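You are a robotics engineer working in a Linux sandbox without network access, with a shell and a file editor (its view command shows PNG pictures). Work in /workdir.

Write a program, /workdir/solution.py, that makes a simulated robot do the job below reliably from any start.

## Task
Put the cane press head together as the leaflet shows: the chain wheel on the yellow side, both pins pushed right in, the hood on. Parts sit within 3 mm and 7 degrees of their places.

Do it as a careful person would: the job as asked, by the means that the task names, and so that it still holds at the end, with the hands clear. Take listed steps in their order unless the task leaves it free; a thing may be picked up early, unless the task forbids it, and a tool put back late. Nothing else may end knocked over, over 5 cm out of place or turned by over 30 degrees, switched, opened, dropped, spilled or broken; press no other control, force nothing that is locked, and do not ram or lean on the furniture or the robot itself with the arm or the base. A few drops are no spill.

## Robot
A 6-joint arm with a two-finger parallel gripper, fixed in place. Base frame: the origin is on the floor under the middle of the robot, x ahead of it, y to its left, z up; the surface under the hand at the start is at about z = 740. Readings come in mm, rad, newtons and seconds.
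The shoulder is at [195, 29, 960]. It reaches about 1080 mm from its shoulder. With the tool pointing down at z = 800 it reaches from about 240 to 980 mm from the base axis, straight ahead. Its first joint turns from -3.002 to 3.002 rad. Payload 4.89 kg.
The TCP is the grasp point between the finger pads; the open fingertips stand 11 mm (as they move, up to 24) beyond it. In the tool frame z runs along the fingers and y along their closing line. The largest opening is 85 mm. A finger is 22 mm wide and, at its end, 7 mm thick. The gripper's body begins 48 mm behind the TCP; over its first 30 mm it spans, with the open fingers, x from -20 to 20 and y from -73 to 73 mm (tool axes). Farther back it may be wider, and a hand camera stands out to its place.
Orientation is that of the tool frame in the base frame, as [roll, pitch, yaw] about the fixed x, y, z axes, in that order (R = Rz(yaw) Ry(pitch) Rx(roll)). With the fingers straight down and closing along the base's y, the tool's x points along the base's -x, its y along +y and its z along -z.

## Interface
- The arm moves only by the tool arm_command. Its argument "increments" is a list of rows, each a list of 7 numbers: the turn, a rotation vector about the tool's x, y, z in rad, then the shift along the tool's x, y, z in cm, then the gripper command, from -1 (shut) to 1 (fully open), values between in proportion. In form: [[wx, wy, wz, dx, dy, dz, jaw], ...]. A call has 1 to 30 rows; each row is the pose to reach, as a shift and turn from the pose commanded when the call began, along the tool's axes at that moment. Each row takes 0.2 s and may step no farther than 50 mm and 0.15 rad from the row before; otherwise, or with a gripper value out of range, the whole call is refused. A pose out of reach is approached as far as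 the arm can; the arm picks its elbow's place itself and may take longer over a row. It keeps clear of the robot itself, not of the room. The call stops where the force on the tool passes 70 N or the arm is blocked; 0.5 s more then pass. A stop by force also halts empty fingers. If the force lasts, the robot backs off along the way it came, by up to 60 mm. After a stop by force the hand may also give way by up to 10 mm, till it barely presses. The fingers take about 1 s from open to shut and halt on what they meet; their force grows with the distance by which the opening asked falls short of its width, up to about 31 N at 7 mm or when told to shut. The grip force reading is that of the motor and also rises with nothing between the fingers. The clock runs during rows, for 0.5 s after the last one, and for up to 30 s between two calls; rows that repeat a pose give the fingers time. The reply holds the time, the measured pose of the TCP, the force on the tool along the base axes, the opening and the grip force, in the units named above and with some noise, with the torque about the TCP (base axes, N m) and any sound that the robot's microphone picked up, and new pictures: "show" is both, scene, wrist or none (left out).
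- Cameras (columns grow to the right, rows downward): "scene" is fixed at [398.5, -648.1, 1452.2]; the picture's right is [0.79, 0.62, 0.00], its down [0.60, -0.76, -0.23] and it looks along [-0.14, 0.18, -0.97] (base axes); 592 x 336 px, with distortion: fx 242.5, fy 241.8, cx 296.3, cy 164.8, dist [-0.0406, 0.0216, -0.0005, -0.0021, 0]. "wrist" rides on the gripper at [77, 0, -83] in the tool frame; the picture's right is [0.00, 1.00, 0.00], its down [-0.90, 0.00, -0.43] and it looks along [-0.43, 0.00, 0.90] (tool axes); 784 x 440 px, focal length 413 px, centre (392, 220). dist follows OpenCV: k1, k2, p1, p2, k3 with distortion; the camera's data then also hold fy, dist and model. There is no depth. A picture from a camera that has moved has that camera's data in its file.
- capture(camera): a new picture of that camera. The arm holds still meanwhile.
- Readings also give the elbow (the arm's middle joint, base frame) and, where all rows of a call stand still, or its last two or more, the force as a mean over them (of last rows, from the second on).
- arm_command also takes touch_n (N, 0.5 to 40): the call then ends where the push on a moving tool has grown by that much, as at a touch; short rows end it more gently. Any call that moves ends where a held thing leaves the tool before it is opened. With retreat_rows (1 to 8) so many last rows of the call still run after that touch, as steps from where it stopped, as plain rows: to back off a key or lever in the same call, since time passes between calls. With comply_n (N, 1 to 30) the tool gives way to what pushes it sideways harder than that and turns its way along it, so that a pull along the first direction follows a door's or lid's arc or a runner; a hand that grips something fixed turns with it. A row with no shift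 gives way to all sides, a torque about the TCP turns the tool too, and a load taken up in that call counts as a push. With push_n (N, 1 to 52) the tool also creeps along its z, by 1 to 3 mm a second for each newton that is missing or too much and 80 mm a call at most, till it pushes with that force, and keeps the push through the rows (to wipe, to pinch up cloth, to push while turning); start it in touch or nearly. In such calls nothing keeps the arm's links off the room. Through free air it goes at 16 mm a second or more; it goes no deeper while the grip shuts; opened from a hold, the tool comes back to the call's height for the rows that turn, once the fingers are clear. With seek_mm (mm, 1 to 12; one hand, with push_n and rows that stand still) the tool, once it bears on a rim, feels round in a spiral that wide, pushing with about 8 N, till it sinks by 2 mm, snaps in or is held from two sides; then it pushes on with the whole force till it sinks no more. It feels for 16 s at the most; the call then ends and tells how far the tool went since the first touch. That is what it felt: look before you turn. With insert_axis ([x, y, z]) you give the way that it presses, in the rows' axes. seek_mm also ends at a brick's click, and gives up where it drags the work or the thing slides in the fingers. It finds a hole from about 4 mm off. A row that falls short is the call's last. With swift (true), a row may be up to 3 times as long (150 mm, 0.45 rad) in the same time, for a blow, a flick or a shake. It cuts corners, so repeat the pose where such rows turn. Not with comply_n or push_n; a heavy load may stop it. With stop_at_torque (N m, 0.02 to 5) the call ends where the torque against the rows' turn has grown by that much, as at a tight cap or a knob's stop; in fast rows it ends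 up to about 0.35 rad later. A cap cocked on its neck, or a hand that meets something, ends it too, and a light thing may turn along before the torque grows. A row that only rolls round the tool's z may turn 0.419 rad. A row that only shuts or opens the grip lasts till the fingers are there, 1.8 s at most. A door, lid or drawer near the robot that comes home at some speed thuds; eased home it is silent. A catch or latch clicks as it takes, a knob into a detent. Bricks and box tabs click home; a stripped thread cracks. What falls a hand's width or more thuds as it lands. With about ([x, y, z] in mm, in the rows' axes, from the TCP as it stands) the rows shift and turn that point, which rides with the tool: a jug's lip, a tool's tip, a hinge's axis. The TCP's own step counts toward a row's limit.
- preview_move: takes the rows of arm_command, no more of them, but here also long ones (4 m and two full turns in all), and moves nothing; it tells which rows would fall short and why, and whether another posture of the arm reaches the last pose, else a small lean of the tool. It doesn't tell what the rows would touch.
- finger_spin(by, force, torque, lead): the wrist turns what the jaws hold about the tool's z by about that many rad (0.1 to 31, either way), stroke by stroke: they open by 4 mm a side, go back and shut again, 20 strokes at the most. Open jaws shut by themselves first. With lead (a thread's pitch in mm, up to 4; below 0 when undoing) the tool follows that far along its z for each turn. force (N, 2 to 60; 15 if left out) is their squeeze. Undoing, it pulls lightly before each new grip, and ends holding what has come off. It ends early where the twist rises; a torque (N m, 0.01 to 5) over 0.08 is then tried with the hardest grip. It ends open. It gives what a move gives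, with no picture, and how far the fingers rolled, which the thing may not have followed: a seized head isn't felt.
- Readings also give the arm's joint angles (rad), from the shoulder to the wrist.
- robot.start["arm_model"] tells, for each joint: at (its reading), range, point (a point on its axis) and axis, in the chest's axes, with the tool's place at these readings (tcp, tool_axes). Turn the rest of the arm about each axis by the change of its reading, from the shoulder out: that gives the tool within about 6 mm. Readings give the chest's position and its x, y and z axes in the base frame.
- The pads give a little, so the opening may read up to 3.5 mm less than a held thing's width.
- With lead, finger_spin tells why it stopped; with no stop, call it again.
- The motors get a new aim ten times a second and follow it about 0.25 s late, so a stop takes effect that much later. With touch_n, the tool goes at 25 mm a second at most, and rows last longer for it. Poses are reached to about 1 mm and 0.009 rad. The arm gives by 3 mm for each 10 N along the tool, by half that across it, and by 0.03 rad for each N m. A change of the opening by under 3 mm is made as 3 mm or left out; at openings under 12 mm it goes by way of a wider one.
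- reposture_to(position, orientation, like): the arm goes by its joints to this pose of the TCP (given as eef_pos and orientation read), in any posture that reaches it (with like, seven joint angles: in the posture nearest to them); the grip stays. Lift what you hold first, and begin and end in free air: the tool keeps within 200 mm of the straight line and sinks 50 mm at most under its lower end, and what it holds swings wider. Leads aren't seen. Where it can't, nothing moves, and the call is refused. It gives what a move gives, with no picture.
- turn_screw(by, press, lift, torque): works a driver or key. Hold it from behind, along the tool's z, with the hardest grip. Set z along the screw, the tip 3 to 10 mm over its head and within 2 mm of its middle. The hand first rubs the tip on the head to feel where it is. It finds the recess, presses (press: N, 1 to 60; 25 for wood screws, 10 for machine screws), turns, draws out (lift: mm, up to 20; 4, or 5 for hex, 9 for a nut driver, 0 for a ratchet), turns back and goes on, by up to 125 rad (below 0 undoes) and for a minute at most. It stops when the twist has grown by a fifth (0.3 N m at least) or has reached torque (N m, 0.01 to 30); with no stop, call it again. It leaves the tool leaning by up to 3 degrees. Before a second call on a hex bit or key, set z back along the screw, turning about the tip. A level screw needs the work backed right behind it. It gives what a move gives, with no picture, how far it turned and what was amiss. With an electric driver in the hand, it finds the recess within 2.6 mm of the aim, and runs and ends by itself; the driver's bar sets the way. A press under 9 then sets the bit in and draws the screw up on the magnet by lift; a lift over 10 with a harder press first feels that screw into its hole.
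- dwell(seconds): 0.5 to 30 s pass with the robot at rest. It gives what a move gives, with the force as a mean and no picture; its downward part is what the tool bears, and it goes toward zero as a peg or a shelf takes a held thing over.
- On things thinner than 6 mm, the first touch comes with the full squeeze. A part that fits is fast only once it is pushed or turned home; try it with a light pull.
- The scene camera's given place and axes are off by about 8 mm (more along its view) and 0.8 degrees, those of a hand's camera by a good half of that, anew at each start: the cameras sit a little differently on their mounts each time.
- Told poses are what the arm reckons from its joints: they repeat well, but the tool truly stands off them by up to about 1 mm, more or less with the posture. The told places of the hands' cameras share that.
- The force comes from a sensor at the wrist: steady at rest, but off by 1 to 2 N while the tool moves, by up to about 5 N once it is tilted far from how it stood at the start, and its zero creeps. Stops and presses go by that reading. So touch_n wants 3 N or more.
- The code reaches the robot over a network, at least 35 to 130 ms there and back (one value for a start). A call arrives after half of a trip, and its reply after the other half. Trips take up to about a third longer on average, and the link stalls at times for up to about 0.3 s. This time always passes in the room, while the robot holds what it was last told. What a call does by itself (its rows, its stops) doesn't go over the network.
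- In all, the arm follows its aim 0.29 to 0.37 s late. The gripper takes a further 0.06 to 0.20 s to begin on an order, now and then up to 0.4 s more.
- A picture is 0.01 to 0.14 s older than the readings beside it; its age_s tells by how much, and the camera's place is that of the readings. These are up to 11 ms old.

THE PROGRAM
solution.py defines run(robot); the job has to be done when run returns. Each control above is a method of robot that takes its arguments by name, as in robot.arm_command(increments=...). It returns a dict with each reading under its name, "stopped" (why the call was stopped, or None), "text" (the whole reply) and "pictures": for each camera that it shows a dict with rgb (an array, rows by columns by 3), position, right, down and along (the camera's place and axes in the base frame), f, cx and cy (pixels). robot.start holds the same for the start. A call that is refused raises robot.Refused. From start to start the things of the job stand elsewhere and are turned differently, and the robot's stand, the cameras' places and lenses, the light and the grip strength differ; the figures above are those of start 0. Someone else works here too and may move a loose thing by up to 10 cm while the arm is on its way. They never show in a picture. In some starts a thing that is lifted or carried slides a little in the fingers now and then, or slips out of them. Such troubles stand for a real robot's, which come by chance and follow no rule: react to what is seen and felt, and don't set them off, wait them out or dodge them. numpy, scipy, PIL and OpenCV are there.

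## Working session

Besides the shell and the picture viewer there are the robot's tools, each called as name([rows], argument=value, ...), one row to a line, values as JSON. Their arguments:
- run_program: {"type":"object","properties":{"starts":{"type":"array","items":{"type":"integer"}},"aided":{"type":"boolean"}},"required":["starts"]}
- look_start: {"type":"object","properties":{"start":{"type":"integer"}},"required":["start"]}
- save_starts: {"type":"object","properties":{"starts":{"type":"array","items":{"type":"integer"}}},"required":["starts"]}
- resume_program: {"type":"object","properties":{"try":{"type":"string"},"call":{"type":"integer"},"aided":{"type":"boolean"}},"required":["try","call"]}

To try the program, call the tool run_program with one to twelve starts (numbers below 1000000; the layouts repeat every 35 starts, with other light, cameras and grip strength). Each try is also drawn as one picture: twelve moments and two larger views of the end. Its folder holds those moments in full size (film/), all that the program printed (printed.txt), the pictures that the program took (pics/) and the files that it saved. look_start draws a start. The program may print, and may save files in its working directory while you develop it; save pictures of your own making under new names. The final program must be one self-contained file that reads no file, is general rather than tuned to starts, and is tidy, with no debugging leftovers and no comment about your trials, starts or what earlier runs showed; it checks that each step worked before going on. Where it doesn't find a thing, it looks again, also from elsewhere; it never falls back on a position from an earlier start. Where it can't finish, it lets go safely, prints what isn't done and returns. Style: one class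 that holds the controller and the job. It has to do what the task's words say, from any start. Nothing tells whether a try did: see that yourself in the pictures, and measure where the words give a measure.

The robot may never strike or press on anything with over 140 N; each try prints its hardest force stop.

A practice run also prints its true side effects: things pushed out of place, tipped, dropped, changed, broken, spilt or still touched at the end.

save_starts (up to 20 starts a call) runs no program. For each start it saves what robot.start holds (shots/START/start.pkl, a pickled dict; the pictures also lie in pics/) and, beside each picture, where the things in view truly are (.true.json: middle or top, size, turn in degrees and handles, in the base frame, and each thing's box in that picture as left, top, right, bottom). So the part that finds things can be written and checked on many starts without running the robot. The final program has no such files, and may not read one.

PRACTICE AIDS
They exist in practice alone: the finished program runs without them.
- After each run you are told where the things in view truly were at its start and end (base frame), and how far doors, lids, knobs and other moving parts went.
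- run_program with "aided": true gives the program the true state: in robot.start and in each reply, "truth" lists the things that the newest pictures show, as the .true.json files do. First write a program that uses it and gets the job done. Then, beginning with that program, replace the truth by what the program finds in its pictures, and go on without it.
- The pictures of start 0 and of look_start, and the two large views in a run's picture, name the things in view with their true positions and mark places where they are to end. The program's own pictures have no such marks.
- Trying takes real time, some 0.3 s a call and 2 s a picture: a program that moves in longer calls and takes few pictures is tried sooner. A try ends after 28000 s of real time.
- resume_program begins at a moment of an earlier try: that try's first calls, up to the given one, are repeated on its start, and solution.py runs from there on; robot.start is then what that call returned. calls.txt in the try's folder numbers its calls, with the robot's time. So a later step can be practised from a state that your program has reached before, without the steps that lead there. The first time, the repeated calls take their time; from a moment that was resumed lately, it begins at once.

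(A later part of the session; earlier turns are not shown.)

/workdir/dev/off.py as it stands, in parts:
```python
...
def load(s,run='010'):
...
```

run_program(starts=[157,158,159,160,161,162,163,164,165,166,167,168], aided=false)

```text
start 157: the program ran to its end; ended at 612 s after 284 calls; force stops 0; side effects: none; picture: runs/028_start157/film.png
truly, at the start (base frame, mm): cane press frame middle [656.0, -190.0, 823.0], turned -87.0 degrees; bronze bearing middle [841.0, 189.0, 751.0], turned -173.0 degrees; bronze bearing middle [664.0, 45.0, 761.0], turned -26.0 degrees; nylon bearing middle [776.0, -136.0, 761.0], turned 17.0 degrees; nylon bearing middle [649.0, 240.0, 771.0], turned -26.0 degrees; cap bearing middle [708.0, 136.0, 768.0], turned 74.0 degrees; cap bearing middle [806.0, 129.0, 758.0], turned -42.0 degrees; juice pan middle [519.0, -161.0, 750.0], turned -126.0 degrees; locking pin middle [573.0, 71.0, 769.0], turned -84.0 degrees; locking pin middle [580.0, 11.0, 769.0], turned -84.0 degrees; drive roller middle [654.0, -464.0, 778.0], turned 0.0 degrees; plain roller middle [742.0, -462.0, 778.0], turned 0.0 degrees; roller hood middle [514.0, -424.0, 769.0], turned 84.0 degrees; cane bearing board middle [634.0, 112.0, 755.0], turned -84.0 degrees
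truly, at the end (base frame, mm): cane press frame middle [656.0, -190.0, 823.0], turned -87.0 degrees; bronze bearing middle [654.0, -130.0, 789.0], turned -87.0 degrees; bronze bearing middle [659.0, -250.0, 789.0], turned -87.0 degrees; nylon bearing middle [660.0, -249.0, 821.0], turned 93.0 degrees; nylon bearing middle [654.0, -129.0, 821.0], turned -87.0 degrees; cap bearing middle [654.0, -130.0, 860.0], turned 93.0 degrees; cap bearing middle [659.0, -249.0, 860.0], turned -88.0 degrees; juice pan middle [656.0, -190.0, 763.0], turned 93.0 degrees; locking pin middle [649.0, -130.0, 882.0], turned -87.0 degrees; locking pin middle [654.0, -249.0, 882.0], turned -87.0 degrees; drive roller middle [657.0, -191.0, 799.0], turned 3.0 degrees; plain roller middle [657.0, -190.0, 841.0], turned -177.0 degrees; roller hood middle [656.0, -190.0, 917.0], turned 93.0 degrees; cane roller board middle [642.0, -462.0, 759.0], turned -90.0 degrees; cane press head leaflet middle [963.0, -142.0, 873.0], turned -77.0 degrees
The press head is assembled.

start 158: the program ran to its end; ended at 700 s after 299 calls; force stops 0; side effects: none; picture: runs/028_start158/film.png
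truly, at the start (base frame, mm): cane press frame middle [512.0, -628.0, 823.0], turned -124.0 degrees; bronze bearing middle [617.0, -537.0, 756.0], turned 55.0 degrees; bronze bearing middle [890.0, -410.0, 751.0], turned 166.0 degrees; nylon bearing middle [394.0, -477.0, 761.0], turned -16.0 degrees; nylon bearing middle [689.0, -547.0, 771.0], turned 150.0 degrees; cap bearing middle [819.0, -291.0, 758.0], turned 28.0 degrees; cap bearing middle [562.0, -243.0, 758.0], turned -7.0 degrees; juice pan middle [769.0, -362.0, 760.0], turned -61.0 degrees; locking pin middle [601.0, -367.0, 769.0], turned -135.0 degrees; locking pin middle [559.0, -410.0, 769.0], turned -135.0 degrees; drive roller middle [291.0, -775.0, 778.0], turned -44.0 degrees; plain roller middle [356.0, -835.0, 778.0], turned -44.0 degrees; roller hood middle [235.0, -655.0, 769.0], turned 169.0 degrees
truly, at the end (base frame, mm): cane press frame middle [512.0, -628.0, 823.0], turned -124.0 degrees; bronze bearing middle [479.0, -677.0, 789.0], turned -123.0 degrees; bronze bearing middle [546.0, -578.0, 789.0], turned 55.0 degrees; nylon bearing middle [479.0, -678.0, 821.0], turned -124.0 degrees; nylon bearing middle [546.0, -579.0, 821.0], turned 56.0 degrees; cap bearing middle [479.0, -677.0, 860.0], turned 56.0 degrees; cap bearing middle [546.0, -579.0, 860.0], turned -124.0 degrees; juice pan middle [512.0, -630.0, 763.0], turned 56.0 degrees; locking pin middle [542.0, -575.0, 882.0], turned -124.0 degrees; locking pin middle [475.0, -675.0, 882.0], turned -124.0 degrees; drive roller middle [511.0, -629.0, 799.0], turned -34.0 degrees; plain roller middle [513.0, -629.0, 841.0], turned 146.0 degrees; roller hood middle [512.0, -629.0, 917.0], turned 55.0 degrees; cane press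 head leaflet middle [659.0, -812.0, 873.0], turned -128.0 degrees; cane roller board middle [285.0, -766.0, 759.0], turned -134.0 degrees; cane bearing board middle [672.0, -389.0, 755.0], turned -135.0 degrees
The press head is assembled.

start 159: the program ran to its end; ended at 699 s after 317 calls; force stops 0; side effects: none; picture: runs/028_start159/film.png
truly, at the start (base frame, mm): cane press frame middle [759.0, -229.0, 823.0], turned -97.0 degrees; bronze bearing middle [592.0, -198.0, 751.0], turned 37.0 degrees; bronze bearing middle [671.0, 113.0, 761.0], turned -154.0 degrees; nylon bearing middle [571.0, -131.0, 761.0], turned -173.0 degrees; nylon bearing middle [861.0, 132.0, 771.0], turned 30.0 degrees; cap bearing middle [820.0, -73.0, 763.0], turned 130.0 degrees; cap bearing middle [931.0, 197.0, 758.0], turned -147.0 degrees; juice pan middle [753.0, 181.0, 760.0], turned -80.0 degrees; locking pin middle [682.0, 28.0, 769.0], turned -88.0 degrees; locking pin middle [684.0, -32.0, 769.0], turned -88.0 degrees; drive roller middle [753.0, -524.0, 778.0], turned 1.0 degrees; plain roller middle [841.0, -520.0, 778.0], turned 1.0 degrees; roller hood middle [624.0, -539.0, 769.0], turned -107.0 degrees
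truly, at the end (base frame, mm): cane press frame middle [759.0, -229.0, 823.0], turned -97.0 degrees; bronze bearing middle [767.0, -169.0, 789.0], turned 84.0 degrees; bronze bearing middle [752.0, -289.0, 789.0], turned -97.0 degrees; nylon bearing middle [752.0, -289.0, 821.0], turned -97.0 degrees; nylon bearing middle [766.0, -170.0, 821.0], turned -97.0 degrees; cap bearing middle [766.0, -169.0, 860.0], turned -97.0 degrees; cap bearing middle [752.0, -289.0, 860.0], turned -97.0 degrees; juice pan middle [759.0, -229.0, 763.0], turned 83.0 degrees; locking pin middle [761.0, -168.0, 882.0], turned -97.0 degrees; locking pin middle [747.0, -288.0, 882.0], turned -96.0 degrees; drive roller middle [759.0, -232.0, 799.0], turned -7.0 degrees; plain roller middle [759.0, -229.0, 841.0], turned -7.0 degrees; roller hood middle [758.0, -229.0, 917.0], turned -97.0 degrees; cane press head leaflet middle [1037.0, -195.0, 873.0], turned -86.0 degrees; cane roller board middle [740.0, -522.0, 759.0], turned -89.0 degrees; cane bearing board middle [746.0, 65.0, 755.0], turned -88.0 degrees
Setback: the nylon bearing slipped out of the fingers.
The press head is assembled.

start 160: the program ran to its end; ended at 688 s after 298 calls; force stops 0; side effects: none; picture: runs/028_start160/film.png
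truly, at the start (base frame, mm): cane press frame middle [808.0, 63.0, 823.0], turned -92.0 degrees; bronze bearing middle [622.0, 359.0, 751.0], turned 177.0 degrees; bronze bearing middle [639.0, 188.0, 751.0], turned 179.0 degrees; nylon bearing middle [652.0, 75.0, 761.0], turned 27.0 degrees; nylon bearing middle [774.0, 470.0, 771.0], turned -134.0 degrees; cap bearing middle [921.0, 287.0, 768.0], turned -93.0 degrees; cap bearing middle [719.0, 483.0, 768.0], turned 80.0 degrees; juice pan middle [917.0, 528.0, 756.0], turned -46.0 degrees; locking pin middle [738.0, 331.0, 769.0], turned -90.0 degrees; locking pin middle [739.0, 271.0, 769.0], turned -90.0 degrees; drive roller middle [806.0, -189.0, 778.0], turned 0.0 degrees; plain roller middle [894.0, -186.0, 778.0], turned 0.0 degrees; roller hood middle [679.0, -106.0, 769.0], turned -1.0 degrees
truly, at the end (base frame, mm): cane press frame middle [808.0, 63.0, 823.0], turned -92.0 degrees; bronze bearing middle [806.0, 3.0, 789.0], turned 89.0 degrees; nylon bearing middle [805.0, 2.0, 821.0], turned 88.0 degrees; nylon bearing middle [810.0, 123.0, 821.0], turned -92.0 degrees; cap bearing middle [805.0, 3.0, 860.0], turned -92.0 degrees; cap bearing middle [810.0, 123.0, 860.0], turned 88.0 degrees; juice pan middle [809.0, 62.0, 763.0], turned -92.0 degrees; locking pin middle [805.0, 123.0, 882.0], turned -92.0 degrees; locking pin middle [801.0, 3.0, 882.0], turned -92.0 degrees; drive roller middle [808.0, 61.0, 799.0], turned -2.0 degrees; plain roller middle [808.0, 62.0, 841.0], turned 178.0 degrees; roller hood middle [808.0, 63.0, 917.0], turned -92.0 degrees; cane roller board middle [795.0, -187.0, 759.0], turned -90.0 degrees; cane press head leaflet middle [1111.0, 58.0, 873.0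], turned -92.0 degrees
The press head is assembled.

start 161: the program ran to its end; ended at 609 s after 283 calls; force stops 0; side effects: none; picture: runs/028_start161/film.png
truly, at the start (base frame, mm): cane press frame middle [855.0, -329.0, 823.0], turned -95.0 degrees; bronze bearing middle [688.0, 100.0, 756.0], turned -44.0 degrees; bronze bearing middle [680.0, -215.0, 751.0], turned -126.0 degrees; nylon bearing middle [972.0, 56.0, 761.0], turned 149.0 degrees; nylon bearing middle [972.0, -38.0, 765.0], turned 74.0 degrees; cap bearing middle [622.0, -170.0, 758.0], turned -13.0 degrees; cap bearing middle [867.0, -94.0, 768.0], turned 99.0 degrees; juice pan middle [710.0, -28.0, 760.0], turned 5.0 degrees; locking pin middle [735.0, -85.0, 769.0], turned -90.0 degrees; locking pin middle [735.0, -145.0, 769.0], turned -90.0 degrees; drive roller middle [803.0, -600.0, 778.0], turned 2.0 degrees; plain roller middle [891.0, -594.0, 778.0], turned 2.0 degrees; roller hood middle [662.0, -509.0, 769.0], turned 70.0 degrees; cane bearing board middle [800.0, -50.0, 755.0], turned -90.0 degrees
truly, at the end (base frame, mm): cane press frame middle [855.0, -329.0, 823.0], turned -95.0 degrees; bronze bearing middle [860.0, -268.0, 789.0], turned -95.0 degrees; bronze bearing middle [848.0, -388.0, 789.0], turned -95.0 degrees; nylon bearing middle [860.0, -269.0, 821.0], turned 85.0 degrees; nylon bearing middle [849.0, -388.0, 821.0], turned 85.0 degrees; cap bearing middle [860.0, -269.0, 860.0], turned -95.0 degrees; cap bearing middle [849.0, -388.0, 860.0], turned 85.0 degrees; juice pan middle [855.0, -328.0, 763.0], turned -96.0 degrees; locking pin middle [855.0, -268.0, 882.0], turned -95.0 degrees; locking pin middle [844.0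, -387.0, 882.0], turned -95.0 degrees; drive roller middle [854.0, -331.0, 799.0], turned 175.0 degrees; plain roller middle [854.0, -328.0, 841.0], turned -5.0 degrees; roller hood middle [853.0, -329.0, 917.0], turned 85.0 degrees; cane press head leaflet middle [1105.0, -287.0, 873.0], turned -88.0 degrees; cane roller board middle [792.0, -598.0, 759.0], turned -88.0 degrees; cane bearing board middle [800.0, -50.0, 755.0], turned -90.0 degrees
The press head is assembled.

start 162: the program ran to its end; ended at 754 s after 335 calls; force stops 0; side effects: none; picture: runs/028_start162/film.png
truly, at the start (base frame, mm): cane press frame middle [717.0, -227.0, 823.0], turned -101.0 degrees; bronze bearing middle [752.0, 74.0, 761.0], turned 105.0 degrees; bronze bearing middle [524.0, -8.0, 751.0], turned -12.0 degrees; nylon bearing middle [599.0, -188.0, 761.0], turned 107.0 degrees; nylon bearing middle [880.0, 44.0, 761.0], turned -136.0 degrees; cap bearing middle [697.0, 209.0, 758.0], turned 72.0 degrees; cap bearing middle [753.0, -4.0, 768.0], turned -107.0 degrees; juice pan middle [590.0, 186.0, 759.0], turned 60.0 degrees; locking pin middle [635.0, 16.0, 769.0], turned -90.0 degrees; locking pin middle [635.0, -44.0, 769.0], turned -90.0 degrees; drive roller middle [717.0, -519.0, 778.0], turned -1.0 degrees; plain roller middle [805.0, -518.0, 778.0], turned -1.0 degrees; roller hood middle [582.0, -506.0, 769.0], turned 178.0 degrees
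truly, at the end (base frame, mm): cane press frame middle [717.0, -227.0, 823.0], turned -101.0 degrees; bronze bearing middle [705.0, -287.0, 789.0], turned 79.0 degrees; bronze bearing middle [728.0, -169.0, 789.0], turned -100.0 degrees; nylon bearing middle [706.0, -287.0, 821.0], turned 79.0 degrees; nylon bearing middle [728.0, -168.0, 821.0], turned 79.0 degrees; cap bearing middle [706.0, -286.0, 860.0], turned 79.0 degrees; cap bearing middle [728.0, -169.0, 860.0], turned -101.0 degrees; juice pan middle [717.0, -229.0, 763.0], turned 80.0 degrees; locking pin middle [723.0, -167.0, 882.0], turned -101.0 degrees; locking pin middle [701.0, -286.0, 882.0], turned -101.0 degrees; drive roller middle [716.0, -230.0, 799.0], turned -11.0 degrees; plain roller middle [717.0, -228.0, 841.0], turned -11.0 degrees; roller hood middle [717.0, -227.0, 917.0], turned 79.0 degrees; cane press head leaflet middle [1009.0, -216.0, 873.0], turned -97.0 degrees; cane roller board middle [706.0, -517.0, 759.0], turned -91.0 degrees; cane bearing board middle [700.0, 50.0, 755.0], turned -90.0 degrees
Setback: the nylon bearing slipped out of the fingers.
The press head is assembled.

start 163: the program ran to its end; ended at 624 s after 280 calls; force stops 0; side effects: none; picture: runs/028_start163/film.png
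truly, at the start (base frame, mm): cane press frame middle [431.0, -672.0, 823.0], turned -135.0 degrees; bronze bearing middle [496.0, -744.0, 751.0], turned 153.0 degrees; bronze bearing middle [408.0, -552.0, 751.0], turned -173.0 degrees; nylon bearing middle [346.0, -590.0, 761.0], turned -100.0 degrees; nylon bearing middle [650.0, -408.0, 771.0], turned 77.0 degrees; cap bearing middle [726.0, -562.0, 758.0], turned -128.0 degrees; cap bearing middle [662.0, -587.0, 768.0], turned -31.0 degrees; juice pan middle [564.0, -320.0, 760.0], turned 163.0 degrees; locking pin middle [537.0, -420.0, 769.0], turned -134.0 degrees; locking pin middle [495.0, -463.0, 769.0], turned -134.0 degrees; drive roller middle [204.0, -872.0, 778.0], turned -46.0 degrees; plain roller middle [266.0, -934.0, 778.0], turned -46.0 degrees; roller hood middle [185.0, -701.0, 769.0], turned 5.0 degrees; cane bearing board middle [608.0, -441.0, 755.0], turned -134.0 degrees
truly, at the end (base frame, mm): cane press frame middle [431.0, -672.0, 823.0], turned -135.0 degrees; bronze bearing middle [474.0, -630.0, 789.0], turned 45.0 degrees; bronze bearing middle [389.0, -715.0, 789.0], turned -136.0 degrees; nylon bearing middle [389.0, -714.0, 821.0], turned -135.0 degrees; nylon bearing middle [474.0, -630.0, 821.0], turned 45.0 degrees; cap bearing middle [474.0, -630.0, 860.0], turned -135.0 degrees; cap bearing middle [389.0, -715.0, 860.0], turned -135.0 degrees; juice pan middle [432.0, -672.0, 763.0], turned -135.0 degrees; locking pin middle [471.0, -625.0, 882.0], turned -135.0 degrees; locking pin middle [386.0, -710.0, 882.0], turned -135.0 degrees; drive roller middle [431.0, -673.0, 799.0], turned -45.0 degrees; plain roller middle [432.0, -672.0, 841.0], turned -45.0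 degrees; roller hood middle [431.0, -671.0, 917.0], turned 45.0 degrees; cane press head leaflet middle [645.0, -839.0, 873.0], turned -132.0 degrees; cane roller board middle [197.0, -861.0, 759.0], turned -136.0 degrees; cane bearing board middle [608.0, -441.0, 755.0], turned -134.0 degrees
The press head is assembled.

start 164: the program ran to its end; ended at 1017 s after 464 calls; force stops 0; side effects: none; picture: runs/028_start164/film.png
truly, at the start (base frame, mm): cane press frame middle [673.0, -484.0, 823.0], turned -121.0 degrees; bronze bearing middle [988.0, -319.0, 751.0], turned 18.0 degrees; bronze bearing middle [885.0, -361.0, 761.0], turned 43.0 degrees; nylon bearing middle [844.0, -327.0, 771.0], turned 137.0 degrees; nylon bearing middle [901.0, -103.0, 761.0], turned -31.0 degrees; cap bearing middle [962.0, -186.0, 757.0], turned 138.0 degrees; cap bearing middle [767.0, -112.0, 768.0], turned 157.0 degrees; juice pan middle [559.0, -296.0, 750.0], turned -50.0 degrees; locking pin middle [743.0, -226.0, 769.0], turned -135.0 degrees; locking pin middle [701.0, -268.0, 769.0], turned -135.0 degrees; drive roller middle [431.0, -652.0, 778.0], turned -45.0 degrees; plain roller middle [495.0, -713.0, 778.0], turned -45.0 degrees; roller hood middle [388.0, -515.0, 769.0], turned -171.0 degrees; cane roller board middle [425.0, -643.0, 759.0], turned -135.0 degrees
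truly, at the end (base frame, mm): cane press frame middle [673.0, -484.0, 823.0], turned -121.0 degrees; bronze bearing middle [641.0, -536.0, 789.0], turned 60.0 degrees; nylon bearing middle [704.0, -433.0, 821.0], turned 59.0 degrees; nylon bearing middle [642.0, -536.0, 821.0], turned -121.0 degrees; cap bearing middle [703.0, -433.0, 860.0], turned 59.0 degrees; cap bearing middle [642.0, -536.0, 860.0], turned 59.0 degrees; juice pan middle [673.0, -485.0, 763.0], turned 59.0 degrees; locking pin middle [699.0, -431.0, 882.0], turned -121.0 degrees; locking pin middle [637.0, -533.0, 882.0], turned -121.0 degrees; drive roller middle [671.0, -486.0, 799.0], turned -31.0 degrees; plain roller middle [673.0, -485.0, 841.0], turned 149.0 degrees; roller hood middle [673.0, -484.0, 917.0], turned -122.0 degrees; cane press head leaflet middle [817.0, -677.0, 873.0], turned -141.0 degrees; cane roller board middle [425.0, -643.0, 759.0], turned -135.0 degrees; cane bearing board middle [813.0, -247.0, 755.0], turned -135.0 degrees
Setback: the cap bearing slipped out of the fingers.
Setback: the cap bearing slipped out of the fingers.
Setback: the cap bearing slipped out of the fingers.
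The press head is assembled.

start 165: the program ran to its end; ended at 638 s after 294 calls; force stops 0; side effects: none; picture: runs/028_start165/film.png
truly, at the start (base frame, mm): cane press frame middle [619.0, 604.0, 823.0], turned -40.0 degrees; bronze bearing middle [448.0, 497.0, 751.0], turned 121.0 degrees; bronze bearing middle [433.0, 778.0, 761.0], turned 128.0 degrees; nylon bearing middle [299.0, 904.0, 761.0], turned 126.0 degrees; nylon bearing middle [484.0, 557.0, 761.0], turned -141.0 degrees; cap bearing middle [480.0, 690.0, 768.0], turned 75.0 degrees; cap bearing middle [322.0, 770.0, 768.0], turned 151.0 degrees; juice pan middle [441.0, 914.0, 756.0], turned -156.0 degrees; locking pin middle [347.0, 666.0, 769.0], turned -45.0 degrees; locking pin middle [390.0, 623.0, 769.0], turned -45.0 degrees; drive roller middle [770.0, 371.0, 778.0], turned 45.0 degrees; plain roller middle [830.0, 435.0, 778.0], turned 45.0 degrees; roller hood middle [632.0, 307.0, 769.0], turned -72.0 degrees
truly, at the end (base frame, mm): cane press frame middle [619.0, 604.0, 823.0], turned -40.0 degrees; bronze bearing middle [665.0, 565.0, 789.0], turned 140.0 degrees; nylon bearing middle [665.0, 566.0, 821.0], turned 140.0 degrees; nylon bearing middle [573.0, 642.0, 821.0], turned -40.0 degrees; cap bearing middle [665.0, 565.0, 860.0], turned 140.0 degrees; cap bearing middle [572.0, 642.0, 860.0], turned 140.0 degrees; juice pan middle [620.0, 604.0, 763.0], turned 140.0 degrees; locking pin middle [569.0, 638.0, 882.0], turned -40.0 degrees; locking pin middle [661.0, 562.0, 882.0], turned -40.0 degrees; drive roller middle [620.0, 602.0, 799.0], turned 50.0 degrees; plain roller middle [619.0, 604.0, 841.0], turned 50.0 degrees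; roller hood middle [618.0, 603.0, 917.0], turned -40.0 degrees; cane press head leaflet middle [755.0, 782.0, 873.0], turned -49.0 degrees; cane roller board middle [760.0, 364.0, 759.0], turned -45.0 degrees; cane bearing board middle [368.0, 737.0, 755.0], turned -45.0 degrees
The press head is assembled.

start 166: the program ran to its end; ended at 721 s after 312 calls; force stops 0; side effects: none; picture: runs/028_start166/film.png
truly, at the start (base frame, mm): cane press frame middle [680.0, -70.0, 823.0], turned -90.0 degrees; bronze bearing middle [783.0, -68.0, 751.0], turned 131.0 degrees; bronze bearing middle [547.0, 28.0, 751.0], turned -84.0 degrees; nylon bearing middle [813.0, 196.0, 761.0], turned 48.0 degrees; nylon bearing middle [762.0, 74.0, 771.0], turned 106.0 degrees; cap bearing middle [707.0, 240.0, 768.0], turned 82.0 degrees; cap bearing middle [823.0, 274.0, 758.0], turned 27.0 degrees; juice pan middle [644.0, 373.0, 756.0], turned 43.0 degrees; locking pin middle [572.0, 174.0, 769.0], turned -94.0 degrees; locking pin middle [568.0, 114.0, 769.0], turned -94.0 degrees; drive roller middle [661.0, -333.0, 778.0], turned -1.0 degrees; plain roller middle [749.0, -331.0, 778.0], turned -1.0 degrees; roller hood middle [526.0, -244.0, 769.0], turned -50.0 degrees; cane roller board middle [649.0, -330.0, 759.0], turned -91.0 degrees
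truly, at the end (base frame, mm): cane press frame middle [680.0, -70.0, 823.0], turned -90.0 degrees; bronze bearing middle [680.0, -130.0, 789.0], turned -90.0 degrees; nylon bearing middle [680.0, -130.0, 821.0], turned 90.0 degrees; nylon bearing middle [680.0, -10.0, 821.0], turned 90.0 degrees; cap bearing middle [680.0, -10.0, 860.0], turned 90.0 degrees; cap bearing middle [680.0, -129.0, 860.0], turned 90.0 degrees; juice pan middle [681.0, -70.0, 763.0], turned -90.0 degrees; locking pin middle [675.0, -10.0, 882.0], turned -90.0 degrees; locking pin middle [675.0, -130.0, 882.0], turned -90.0 degrees; drive roller middle [680.0, -72.0, 799.0], turned 0.0 degrees; plain roller middle [680.0, -70.0, 841.0], turned 180.0 degrees; roller hood middle [679.0, -69.0, 917.0], turned -90.0 degrees; cane roller board middle [649.0, -330.0, 759.0], turned -91.0 degrees; cane press head leaflet middle [960.0, -85.0, 873.0], turned -90.0 degrees; cane bearing board middle [639.0, 205.0, 755.0], turned -94.0 degrees
The press head is assembled.

start 167: the program ran to its end; ended at 721 s after 319 calls; force stops 0; side effects: none; picture: runs/028_start167/film.png
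truly, at the start (base frame, mm): cane press frame middle [346.0, -724.0, 823.0], turned -134.0 degrees; bronze bearing middle [597.0, -442.0, 761.0], turned -36.0 degrees; bronze bearing middle [522.0, -380.0, 761.0], turned -10.0 degrees; nylon bearing middle [750.0, -534.0, 761.0], turned -146.0 degrees; nylon bearing middle [439.0, -818.0, 761.0], turned -174.0 degrees; cap bearing middle [394.0, -407.0, 753.0], turned -77.0 degrees; cap bearing middle [354.0, -451.0, 757.0], turned -172.0 degrees; juice pan middle [654.0, -482.0, 758.0], turned -152.0 degrees; locking pin middle [445.0, -520.0, 769.0], turned -135.0 degrees; locking pin middle [402.0, -562.0, 769.0], turned -135.0 degrees; drive roller middle [155.0, -922.0, 778.0], turned -45.0 degrees; plain roller middle [219.0, -982.0, 778.0], turned -45.0 degrees; roller hood middle [125.0, -794.0, 769.0], turned -106.0 degrees; cane roller board middle [149.0, -912.0, 759.0], turned -135.0 degrees
truly, at the end (base frame, mm): cane press frame middle [346.0, -724.0, 823.0], turned -134.0 degrees; bronze bearing middle [387.0, -681.0, 789.0], turned -134.0 degrees; bronze bearing middle [304.0, -768.0, 789.0], turned -133.0 degrees; nylon bearing middle [387.0, -681.0, 821.0], turned -134.0 degrees; nylon bearing middle [304.0, -768.0, 821.0], turned -134.0 degrees; cap bearing middle [387.0, -681.0, 860.0], turned -133.0 degrees; cap bearing middle [304.0, -767.0, 860.0], turned 46.0 degrees; juice pan middle [346.0, -723.0, 763.0], turned 46.0 degrees; locking pin middle [384.0, -677.0, 882.0], turned -134.0 degrees; locking pin middle [300.0, -764.0, 882.0], turned -134.0 degrees; drive roller middle [345.0, -726.0, 799.0], turned 136.0 degrees; plain roller middle [346.0, -725.0, 841.0], turned 136.0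 degrees; roller hood middle [346.0, -723.0, 917.0], turned -134.0 degrees; cane bearing board middle [516.0, -541.0, 755.0], turned -135.0 degrees; cane roller board middle [149.0, -912.0, 759.0], turned -135.0 degrees; cane press head leaflet middle [558.0, -925.0, 873.0], turned -141.0 degrees
The press head is assembled.

start 168: the program ran to its end; ended at 1307 s after 616 calls; force stops 0; side effects: none; picture: runs/028_start168/film.png
truly, at the start (base frame, mm): cane press frame middle [685.0, 359.0, 823.0], turned -49.0 degrees; bronze bearing middle [601.0, 472.0, 757.0], turned -147.0 degrees; bronze bearing middle [397.0, 706.0, 751.0], turned -19.0 degrees; nylon bearing middle [544.0, 647.0, 771.0], turned -149.0 degrees; nylon bearing middle [504.0, 354.0, 761.0], turned 13.0 degrees; cap bearing middle [539.0, 730.0, 753.0], turned 41.0 degrees; cap bearing middle [456.0, 681.0, 768.0], turned 53.0 degrees; juice pan middle [543.0, 545.0, 760.0], turned 41.0 degrees; locking pin middle [438.0, 460.0, 769.0], turned -45.0 degrees; locking pin middle [480.0, 418.0, 769.0], turned -45.0 degrees; drive roller middle [851.0, 155.0, 778.0], turned 45.0 degrees; plain roller middle [912.0, 219.0, 778.0], turned 45.0 degrees; roller hood middle [783.0, 53.0, 769.0], turned 26.0 degrees
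truly, at the end (base frame, mm): cane press frame middle [685.0, 359.0, 823.0], turned -49.0 degrees; bronze bearing middle [725.0, 313.0, 789.0], turned -49.0 degrees; bronze bearing middle [646.0, 405.0, 789.0], turned 132.0 degrees; nylon bearing middle [646.0, 404.0, 821.0], turned -49.0 degrees; nylon bearing middle [725.0, 313.0, 821.0], turned 131.0 degrees; cap bearing middle [724.0, 313.0, 860.0], turned -49.0 degrees; cap bearing middle [646.0, 404.0, 860.0], turned 131.0 degrees; juice pan middle [685.0, 358.0, 763.0], turned -49.0 degrees; locking pin middle [642.0, 401.0, 882.0], turned -49.0 degrees; locking pin middle [721.0, 310.0, 882.0], turned -49.0 degrees; drive roller middle [687.0, 357.0, 799.0], turned 41.0 degrees; plain roller middle [686.0, 359.0, 841.0], turned -139.0 degrees; roller hood middle [684.0, 358.0, 917.0], turned 131.0 degrees; cane roller board middle [840.0, 148.0, 759.0], turned -45.0 degrees; cane press head leaflet middle [846.0, 588.0, 873.0], turned -46.0 degrees; cane bearing board middle [459.0, 531.0, 755.0], turned -45.0 degrees
Setback: the pan slipped out of the fingers.
Setback: the bronze bearing slipped out of the fingers.
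Setback: the bronze bearing slipped out of the fingers.
Setback: the bronze bearing slipped out of the fingers.
Setback: the bronze bearing slipped out of the fingers.
Setback: the cap bearing slipped out of the fingers.
Setback: the hood slipped out of the fingers.
The press head is assembled.
```

```bash
cd /workdir && ls runs/028_start160 runs/028_start160/film && cat > /tmp/chk.py <<'E'
import numpy as np
# true end positions as reported by the run: frame (x,y,deg); then name,x,y,z,deg
D={
157:((656,-190,-87),"b 654 -130 789 -87,b 659 -250 789 -87,n 660 -249 821 93,n 654 -129 821 -87,c 654 -130 860 93,c 659 -249 860 -88,p 656 -190 763 93,i 649 -130 882 -87,i 654 -249 882 -87,d 657 -191 799 3,r 657 -190 841 -177,h 656 -190 917 93"),
158:((512,-628,-124),"b 479 -677 789 -123,b 546 -578 789 55,n 479 -678 821 -124,n 546 -579 821 56,c 479 -677 860 56,c 546 -579 860 -124,p 512 -630 763 56,i 542 -575 882 -124,i 475 -675 882 -124,d 511 -629 799 -34,r 513 -629 841 146,h 512 -629 917 55"),
159:((759,-229,-97),"b 767 -169 789 84,b 752 -289 789 -97,n 752 -289 821 -97,n 766 -170 821 -97,c 766 -169 860 -97,c 752 -289 860 -97,p 759 -229 763 83,i 761 -168 882 -97,i 747 -288 882 -96,d 759 -232 799 -7,r 759 -229 841 -7,h 758 -229 917 -97"),
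160:((808,63,-92),"b 806 3 789 89,n 805 2 821 88,n 810 123 821 -92,c 805 3 860 -92,c 810 123 860 88,p 809 62 763 -92,i 805 123 882 -92,i 801 3 882 -92,d 808 61 799 -2,r 808 62 841 178,h 808 63 917 -92"),
161:((855,-329,-95),"b 860 -268 789 -95,b 848 -388 789 -95,n 860 -269 821 85,n 849 -388 821 85,c 860 -269 860 -95,c 849 -388 860 85,p 855 -328 763 -96,i 855 -268 882 -95,i 844 -387 882 -95,d 854 -331 799 175,r 854 -328 841 -5,h 853 -329 917 85"),
162:((717,-227,-101),"b 705 -287 789 79,b 728 -169 789 -100,n 706 -287 821 79,n 728 -168 821 79,c 706 -286 860 79,c 728 -169 860 -101,p 717 -229 763 80,i 723 -167 882 -101,i 701 -286 882 -101,d 716 -230 799 -11,r 717 -228 841 -11,h 717 -227 917 79"),
163:((431,-672,-135),"b 474 -630 789 45,b 389 -715 789 -136,n 389 -714 821 -135,n 474 -630 821 45,c 474 -630 860 -135,c 389 -715 860 -135,p 432 -672 763 -135,i 471 -625 882 -135,i 386 -710 882 -135,d 431 -673 799 -45,r 432 -672 841 -45,h 431 -671 917 45"),
164:((673,-484,-121),"b 641 -536 789 60,n 704 -433 821 59,n 642 -536 821 -121,c 703 -433 860 59,c 642 -536 860 59,p 673 -485 763 59,i 699 -431 882 -121,i 637 -533 882 -121,d 671 -486 799 -31,r 673 -485 841 149,h 673 -484 917 -122"),
165:((619,604,-40),"b 665 565 789 140,n 665 566 821 140,n 573 642 821 -40,c 665 565 860 140,c 572 642 860 140,p 620 604 763 140,i 569 638 882 -40,i 661 562 882 -40,d 620 602 799 50,r 619 604 841 50,h 618 603 917 -40"),
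166:((680,-70,-90),"b 680 -130 789 -90,n 680 -130 821 90,n 680 -10 821 90,c 680 -10 860 90,c 680 -129 860 90,p 681 -70 763 -90,i 675 -10 882 -90,i 675 -130 882 -90,d 680 -72 799 0,r 680 -70 841 180,h 679 -69 917 -90"),
167:((346,-724,-134),"b 387 -681 789 -134,b 304 -768 789 -133,n 387 -681 821 -134,n 304 -768 821 -134,c 387 -681 860 -133,c 304 -767 860 46,p 346 -723 763 46,i 384 -677 882 -134,i 300 -764 882 -134,d 345 -726 799 136,r 346 -725 841 136,h 346 -723 917 -134"),
168:((685,359,-49),"b 725 313 789 -49,b 646 405 789 132,n 646 404 821 -49,n 725 313 821 131,c 724 313 860 -49,c 646 404 860 131,p 685 358 763 -49,i 642 401 882 -49,i 721 310 882 -49,d 687 357 799 41,r 686 359 841 -139,h 684 358 917 131")}
seat=dict(b=(60,0,789),n=(60,0,821),c=(60,0,860),p=(0,0,763),i=(60,-5,882),d=(2.3,0,799),r=(0,0,841),h=(0,0,917))
for s,((fx,fy,a),t) in D.items():
    c,sn=np.cos(np.radians(a)),np.sin(np.radians(a)); worst=(0,''); ang=0; n=0
    for it in t.split(','):
        k,*v=it.split(); x,y,z,d=map(float,v); n+=1
        u=np.array([c*(x-fx)+sn*(y-fy),-sn*(x-fx)+c*(y-fy),z])
        if k=='d': dx=u[0]
        if k in 'bnci': u[0]=abs(u[0])
        worst=max(worst,(round(float(np.linalg.norm(u-seat[k])),1),k)); ang=max(ang,abs((d-a+45)%90-45))
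    print(s,n,'parts listed; worst mm',worst,'worst deg',ang,'drive x %.1f'%dx)
E
python /tmp/chk.py; for s in 159 162 164 168; do echo == $s; cat runs/028_start$s/printed.txt; done
```

```text
runs/028_start160:
calls.txt
film
film.png
pics
printed.txt
solution.py

runs/028_start160/film:
00_0s.png
01_27s.png
02_81s.png
03_112s.png
04_154s.png
05_194s.png
06_234s.png
07_304s.png
08_375s.png
09_468s.png
10_586s.png
11_688s.png
157 12 parts listed; worst mm (1.6, 'n') worst deg 1.0 drive x 1.1
158 12 parts listed; worst mm (2.0, 'p') worst deg 1.0 drive x 1.4
159 12 parts listed; worst mm (1.0, 'h') worst deg 1.0 drive x 3.0
160 11 parts listed; worst mm (1.4, 'p') worst deg 1.0 drive x 2.0
161 12 parts listed; worst mm (2.0, 'h') worst deg 1.0 drive x 2.1
162 12 parts listed; worst mm (2.0, 'p') worst deg 1.0 drive x 3.1
163 12 parts listed; worst mm (1.7, 'd') worst deg 1.0 drive x 0.7
164 11 parts listed; worst mm (1.2, 'i') worst deg 1.0 drive x 2.7
165 11 parts listed; worst mm (1.4, 'h') worst deg 0 drive x 2.1
166 11 parts listed; worst mm (1.4, 'h') worst deg 0 drive x 2.0
167 12 parts listed; worst mm (1.0, 'r') worst deg 1.0 drive x 2.1
168 12 parts listed; worst mm (1.4, 'h') worst deg 1.0 drive x 2.8
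== 159
Setback: the nylon bearing slipped out of the fingers.
The press head is assembled.
== 162
Setback: the nylon bearing slipped out of the fingers.
The press head is assembled.
== 164
Setback: the cap bearing slipped out of the fingers.
Setback: the cap bearing slipped out of the fingers.
Setback: the cap bearing slipped out of the fingers.
The press head is assembled.
== 168
Setback: the pan slipped out of the fingers.
Setback: the bronze bearing slipped out of the fingers.
Setback: the bronze bearing slipped out of the fingers.
Setback: the bronze bearing slipped out of the fingers.
Setback: the bronze bearing slipped out of the fingers.
Setback: the cap bearing slipped out of the fingers.
Setback: the hood slipped out of the fingers.
The press head is assembled.
```

View /workdir/runs/028_start168/film.png

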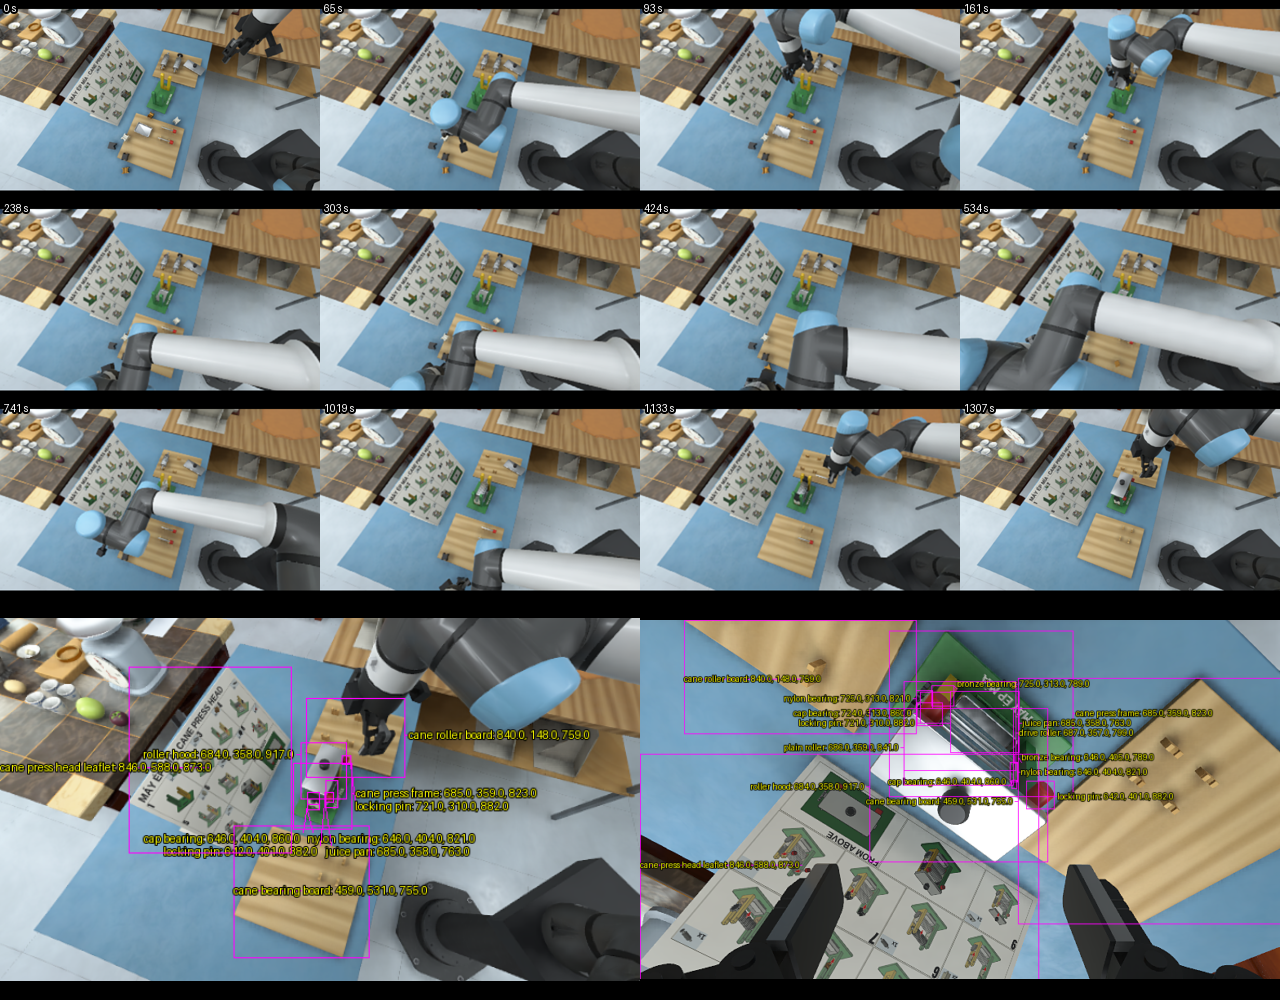

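```bash
cd /workdir && ls runs/028_start160/pics | head -8; ls runs/028_start160/pics | wc -l; python - <<'E'
import glob, cv2, numpy as np, json
F={157:(656,-190,-87),158:(512,-628,-124),159:(759,-229,-97),160:(808,63,-92),161:(855,-329,-95),162:(717,-227,-101),163:(431,-672,-135),164:(673,-484,-121),165:(619,604,-40),166:(680,-70,-90),167:(346,-724,-134),168:(685,359,-49)}
fs=sorted(glob.glob('runs/028_start160/pics/*wrist*.png')); print(fs[-3:]); 
j=fs[-1].replace('.png','.json')
import os; print(os.path.exists(j) and open(j).read()[:600])
E
```

```text
000_scene.json
000_scene.png
000_wrist.json
000_wrist.png
002_wrist.json
002_wrist.png
005_wrist.json
005_wrist.png
180
['runs/028_start160/pics/330_wrist.png', 'runs/028_start160/pics/336_wrist.png', 'runs/028_start160/pics/338_wrist.png']
{"position": [693.7, -36.7, 1140.1], "right": [-0.7985, 0.5809, -0.1583], "down": [0.4221, 0.7276, 0.5407], "along": [0.4293, 0.3649, -0.8262], "f": 413.1, "cx": 392.0, "cy": 220.0, "age_s": 0.123}
```

```bash
cd /workdir && cat > /tmp/mont.py <<'E'
import glob, cv2, numpy as np, json
F={157:(656,-190,-87),158:(512,-628,-124),159:(759,-229,-97),160:(808,63,-92),161:(855,-329,-95),162:(717,-227,-101),163:(431,-672,-135),164:(673,-484,-121),165:(619,604,-40),166:(680,-70,-90),167:(346,-724,-134),168:(685,359,-49)}
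def cam(f):
    j=json.load(open(f.replace('.png','.json'))); return np.array(j['position']),np.array([j['right'],j['down'],j['along']]),j
def world(s,p):
    x,y,a=F[s]; c,n=np.cos(np.radians(a)),np.sin(np.radians(a)); return np.array([x+c*p[0]-n*p[1],y+n*p[0]+c*p[1],740+p[2]])
def crop(f,P,half,size):
    o,R,j=cam(f); q=R@(P-o); u=j['cx']+j['f']*q[0]/q[2]; v=j['cy']+j['f']*q[1]/q[2]
    h=int(half*j['f']/q[2]); im=cv2.copyMakeBorder(cv2.imread(f),400,400,400,400,cv2.BORDER_CONSTANT)
    return cv2.resize(im[int(v)+400-h:int(v)+400+h,int(u)+400-h:int(u)+400+h],(size,size),interpolation=cv2.INTER_CUBIC)
def aimed(s,p):
    P=world(s,p); out=[]
    for f in sorted(glob.glob(f'runs/028_start{s}/pics/*wrist.png')):
        o,R,j=cam(f); q=R@(P-o)
        if np.hypot(q[0],q[1])<9 and 255<q[2]<400: out.append((np.hypot(q[0],q[1]),f,q[2]))
    return out
tiles=[]
for s in F:
    c=[a for a in aimed(s,(0,0,59.5)) if abs(a[2]-270)<12] or aimed(s,(0,0,59.5))
    fs=sorted(glob.glob(f'runs/028_start{s}/pics/*wrist.png'))
    c=sorted(c)[:2]; f=max(a[1] for a in c)
    t=crop(f,world(s,(0,0,80)),125,320); cv2.putText(t,f'{s} {f[-13:-10]}',(4,18),0,.6,(0,0,255),2); tiles.append(t)
cv2.imwrite('/tmp/wheel.png',np.vstack([np.hstack(tiles[i:i+4]) for i in (0,4,8)]))
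tiles=[]
for s in (160,164,165,166):
    c=sorted(aimed(s,(-60,0,49)))[:2]
    for a in sorted(c,key=lambda a:a[1]):
        t=crop(a[1],world(s,(0,0,55)),105,320); cv2.putText(t,f'{s} {a[1][-13:-10]}',(4,18),0,.6,(0,0,255),2); tiles.append(t)
cv2.imwrite('/tmp/bronze.png',np.vstack([np.hstack(tiles[i:i+4]) for i in (0,4)]))
E
python /tmp/mont.py
```

```text
(no output)
```

View /tmp/wheel.png

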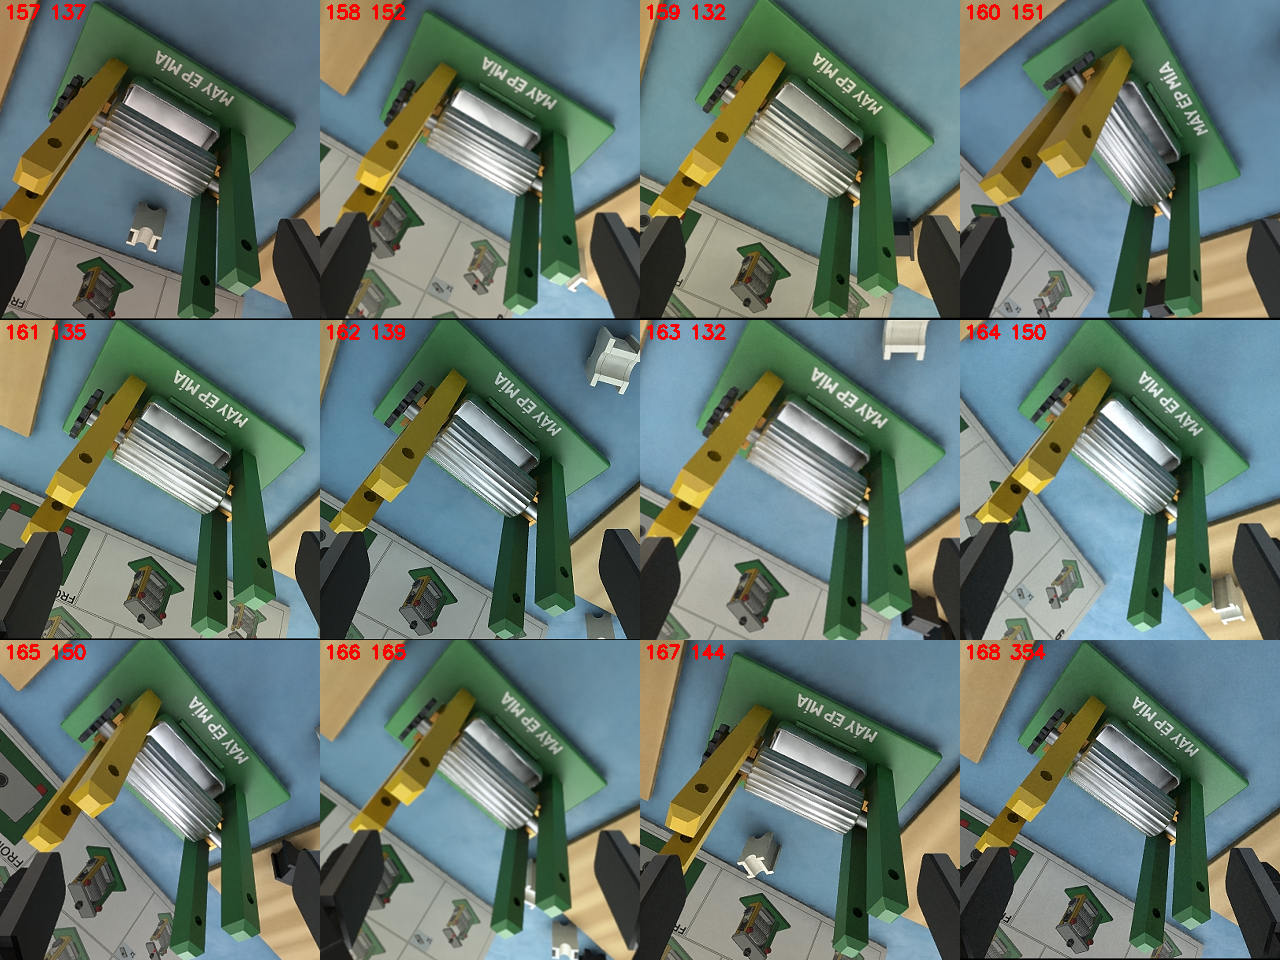

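View /tmp/bronze.png

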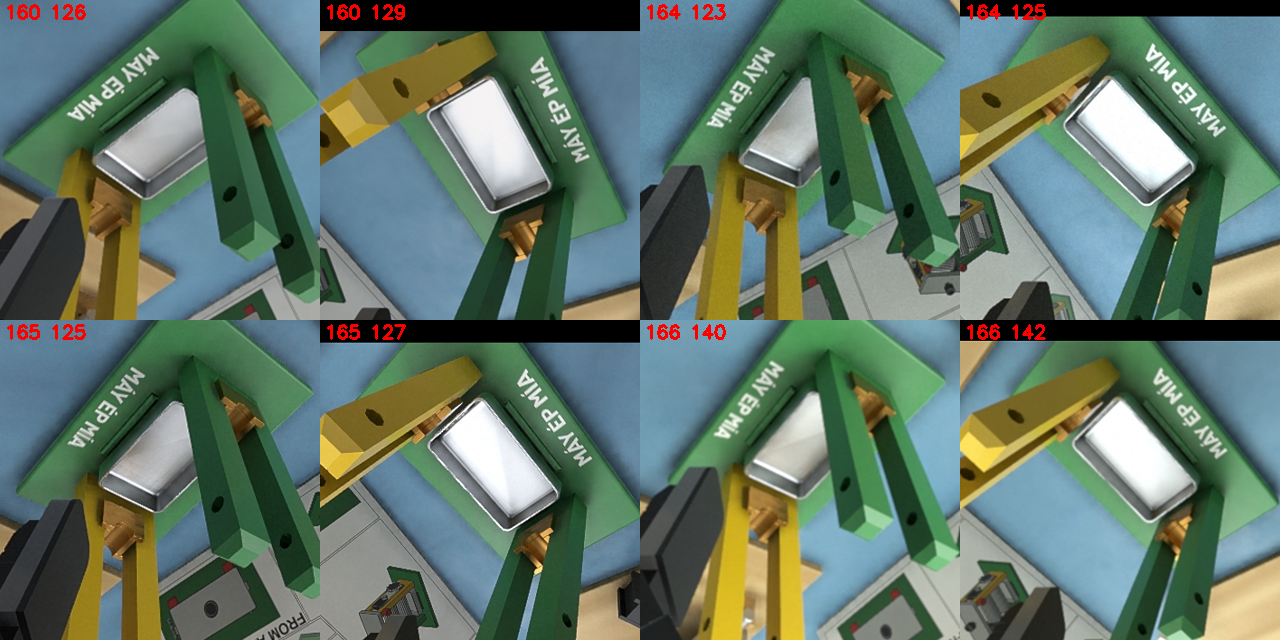

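```bash
cd /workdir && cmp solution.py runs/028_start168/solution.py && echo "solution.py is the version that was run"; cat runs/028_start*/printed.txt | sort | uniq -c; grep -n "^import\|^from\|^class \|^def run" solution.py
```

```text
solution.py is the version that was run
      4 Setback: the bronze bearing slipped out of the fingers.
      4 Setback: the cap bearing slipped out of the fingers.
      1 Setback: the hood slipped out of the fingers.
      2 Setback: the nylon bearing slipped out of the fingers.
      1 Setback: the pan slipped out of the fingers.
     12 The press head is assembled.
6:import itertools
7:from functools import lru_cache
8:from types import SimpleNamespace as Record
10:import cv2
11:import numpy as np
12:from scipy.spatial import ConvexHull, cKDTree
13:from scipy.spatial.transform import Rotation
525:class CanePress:
1613:def run(robot):
```

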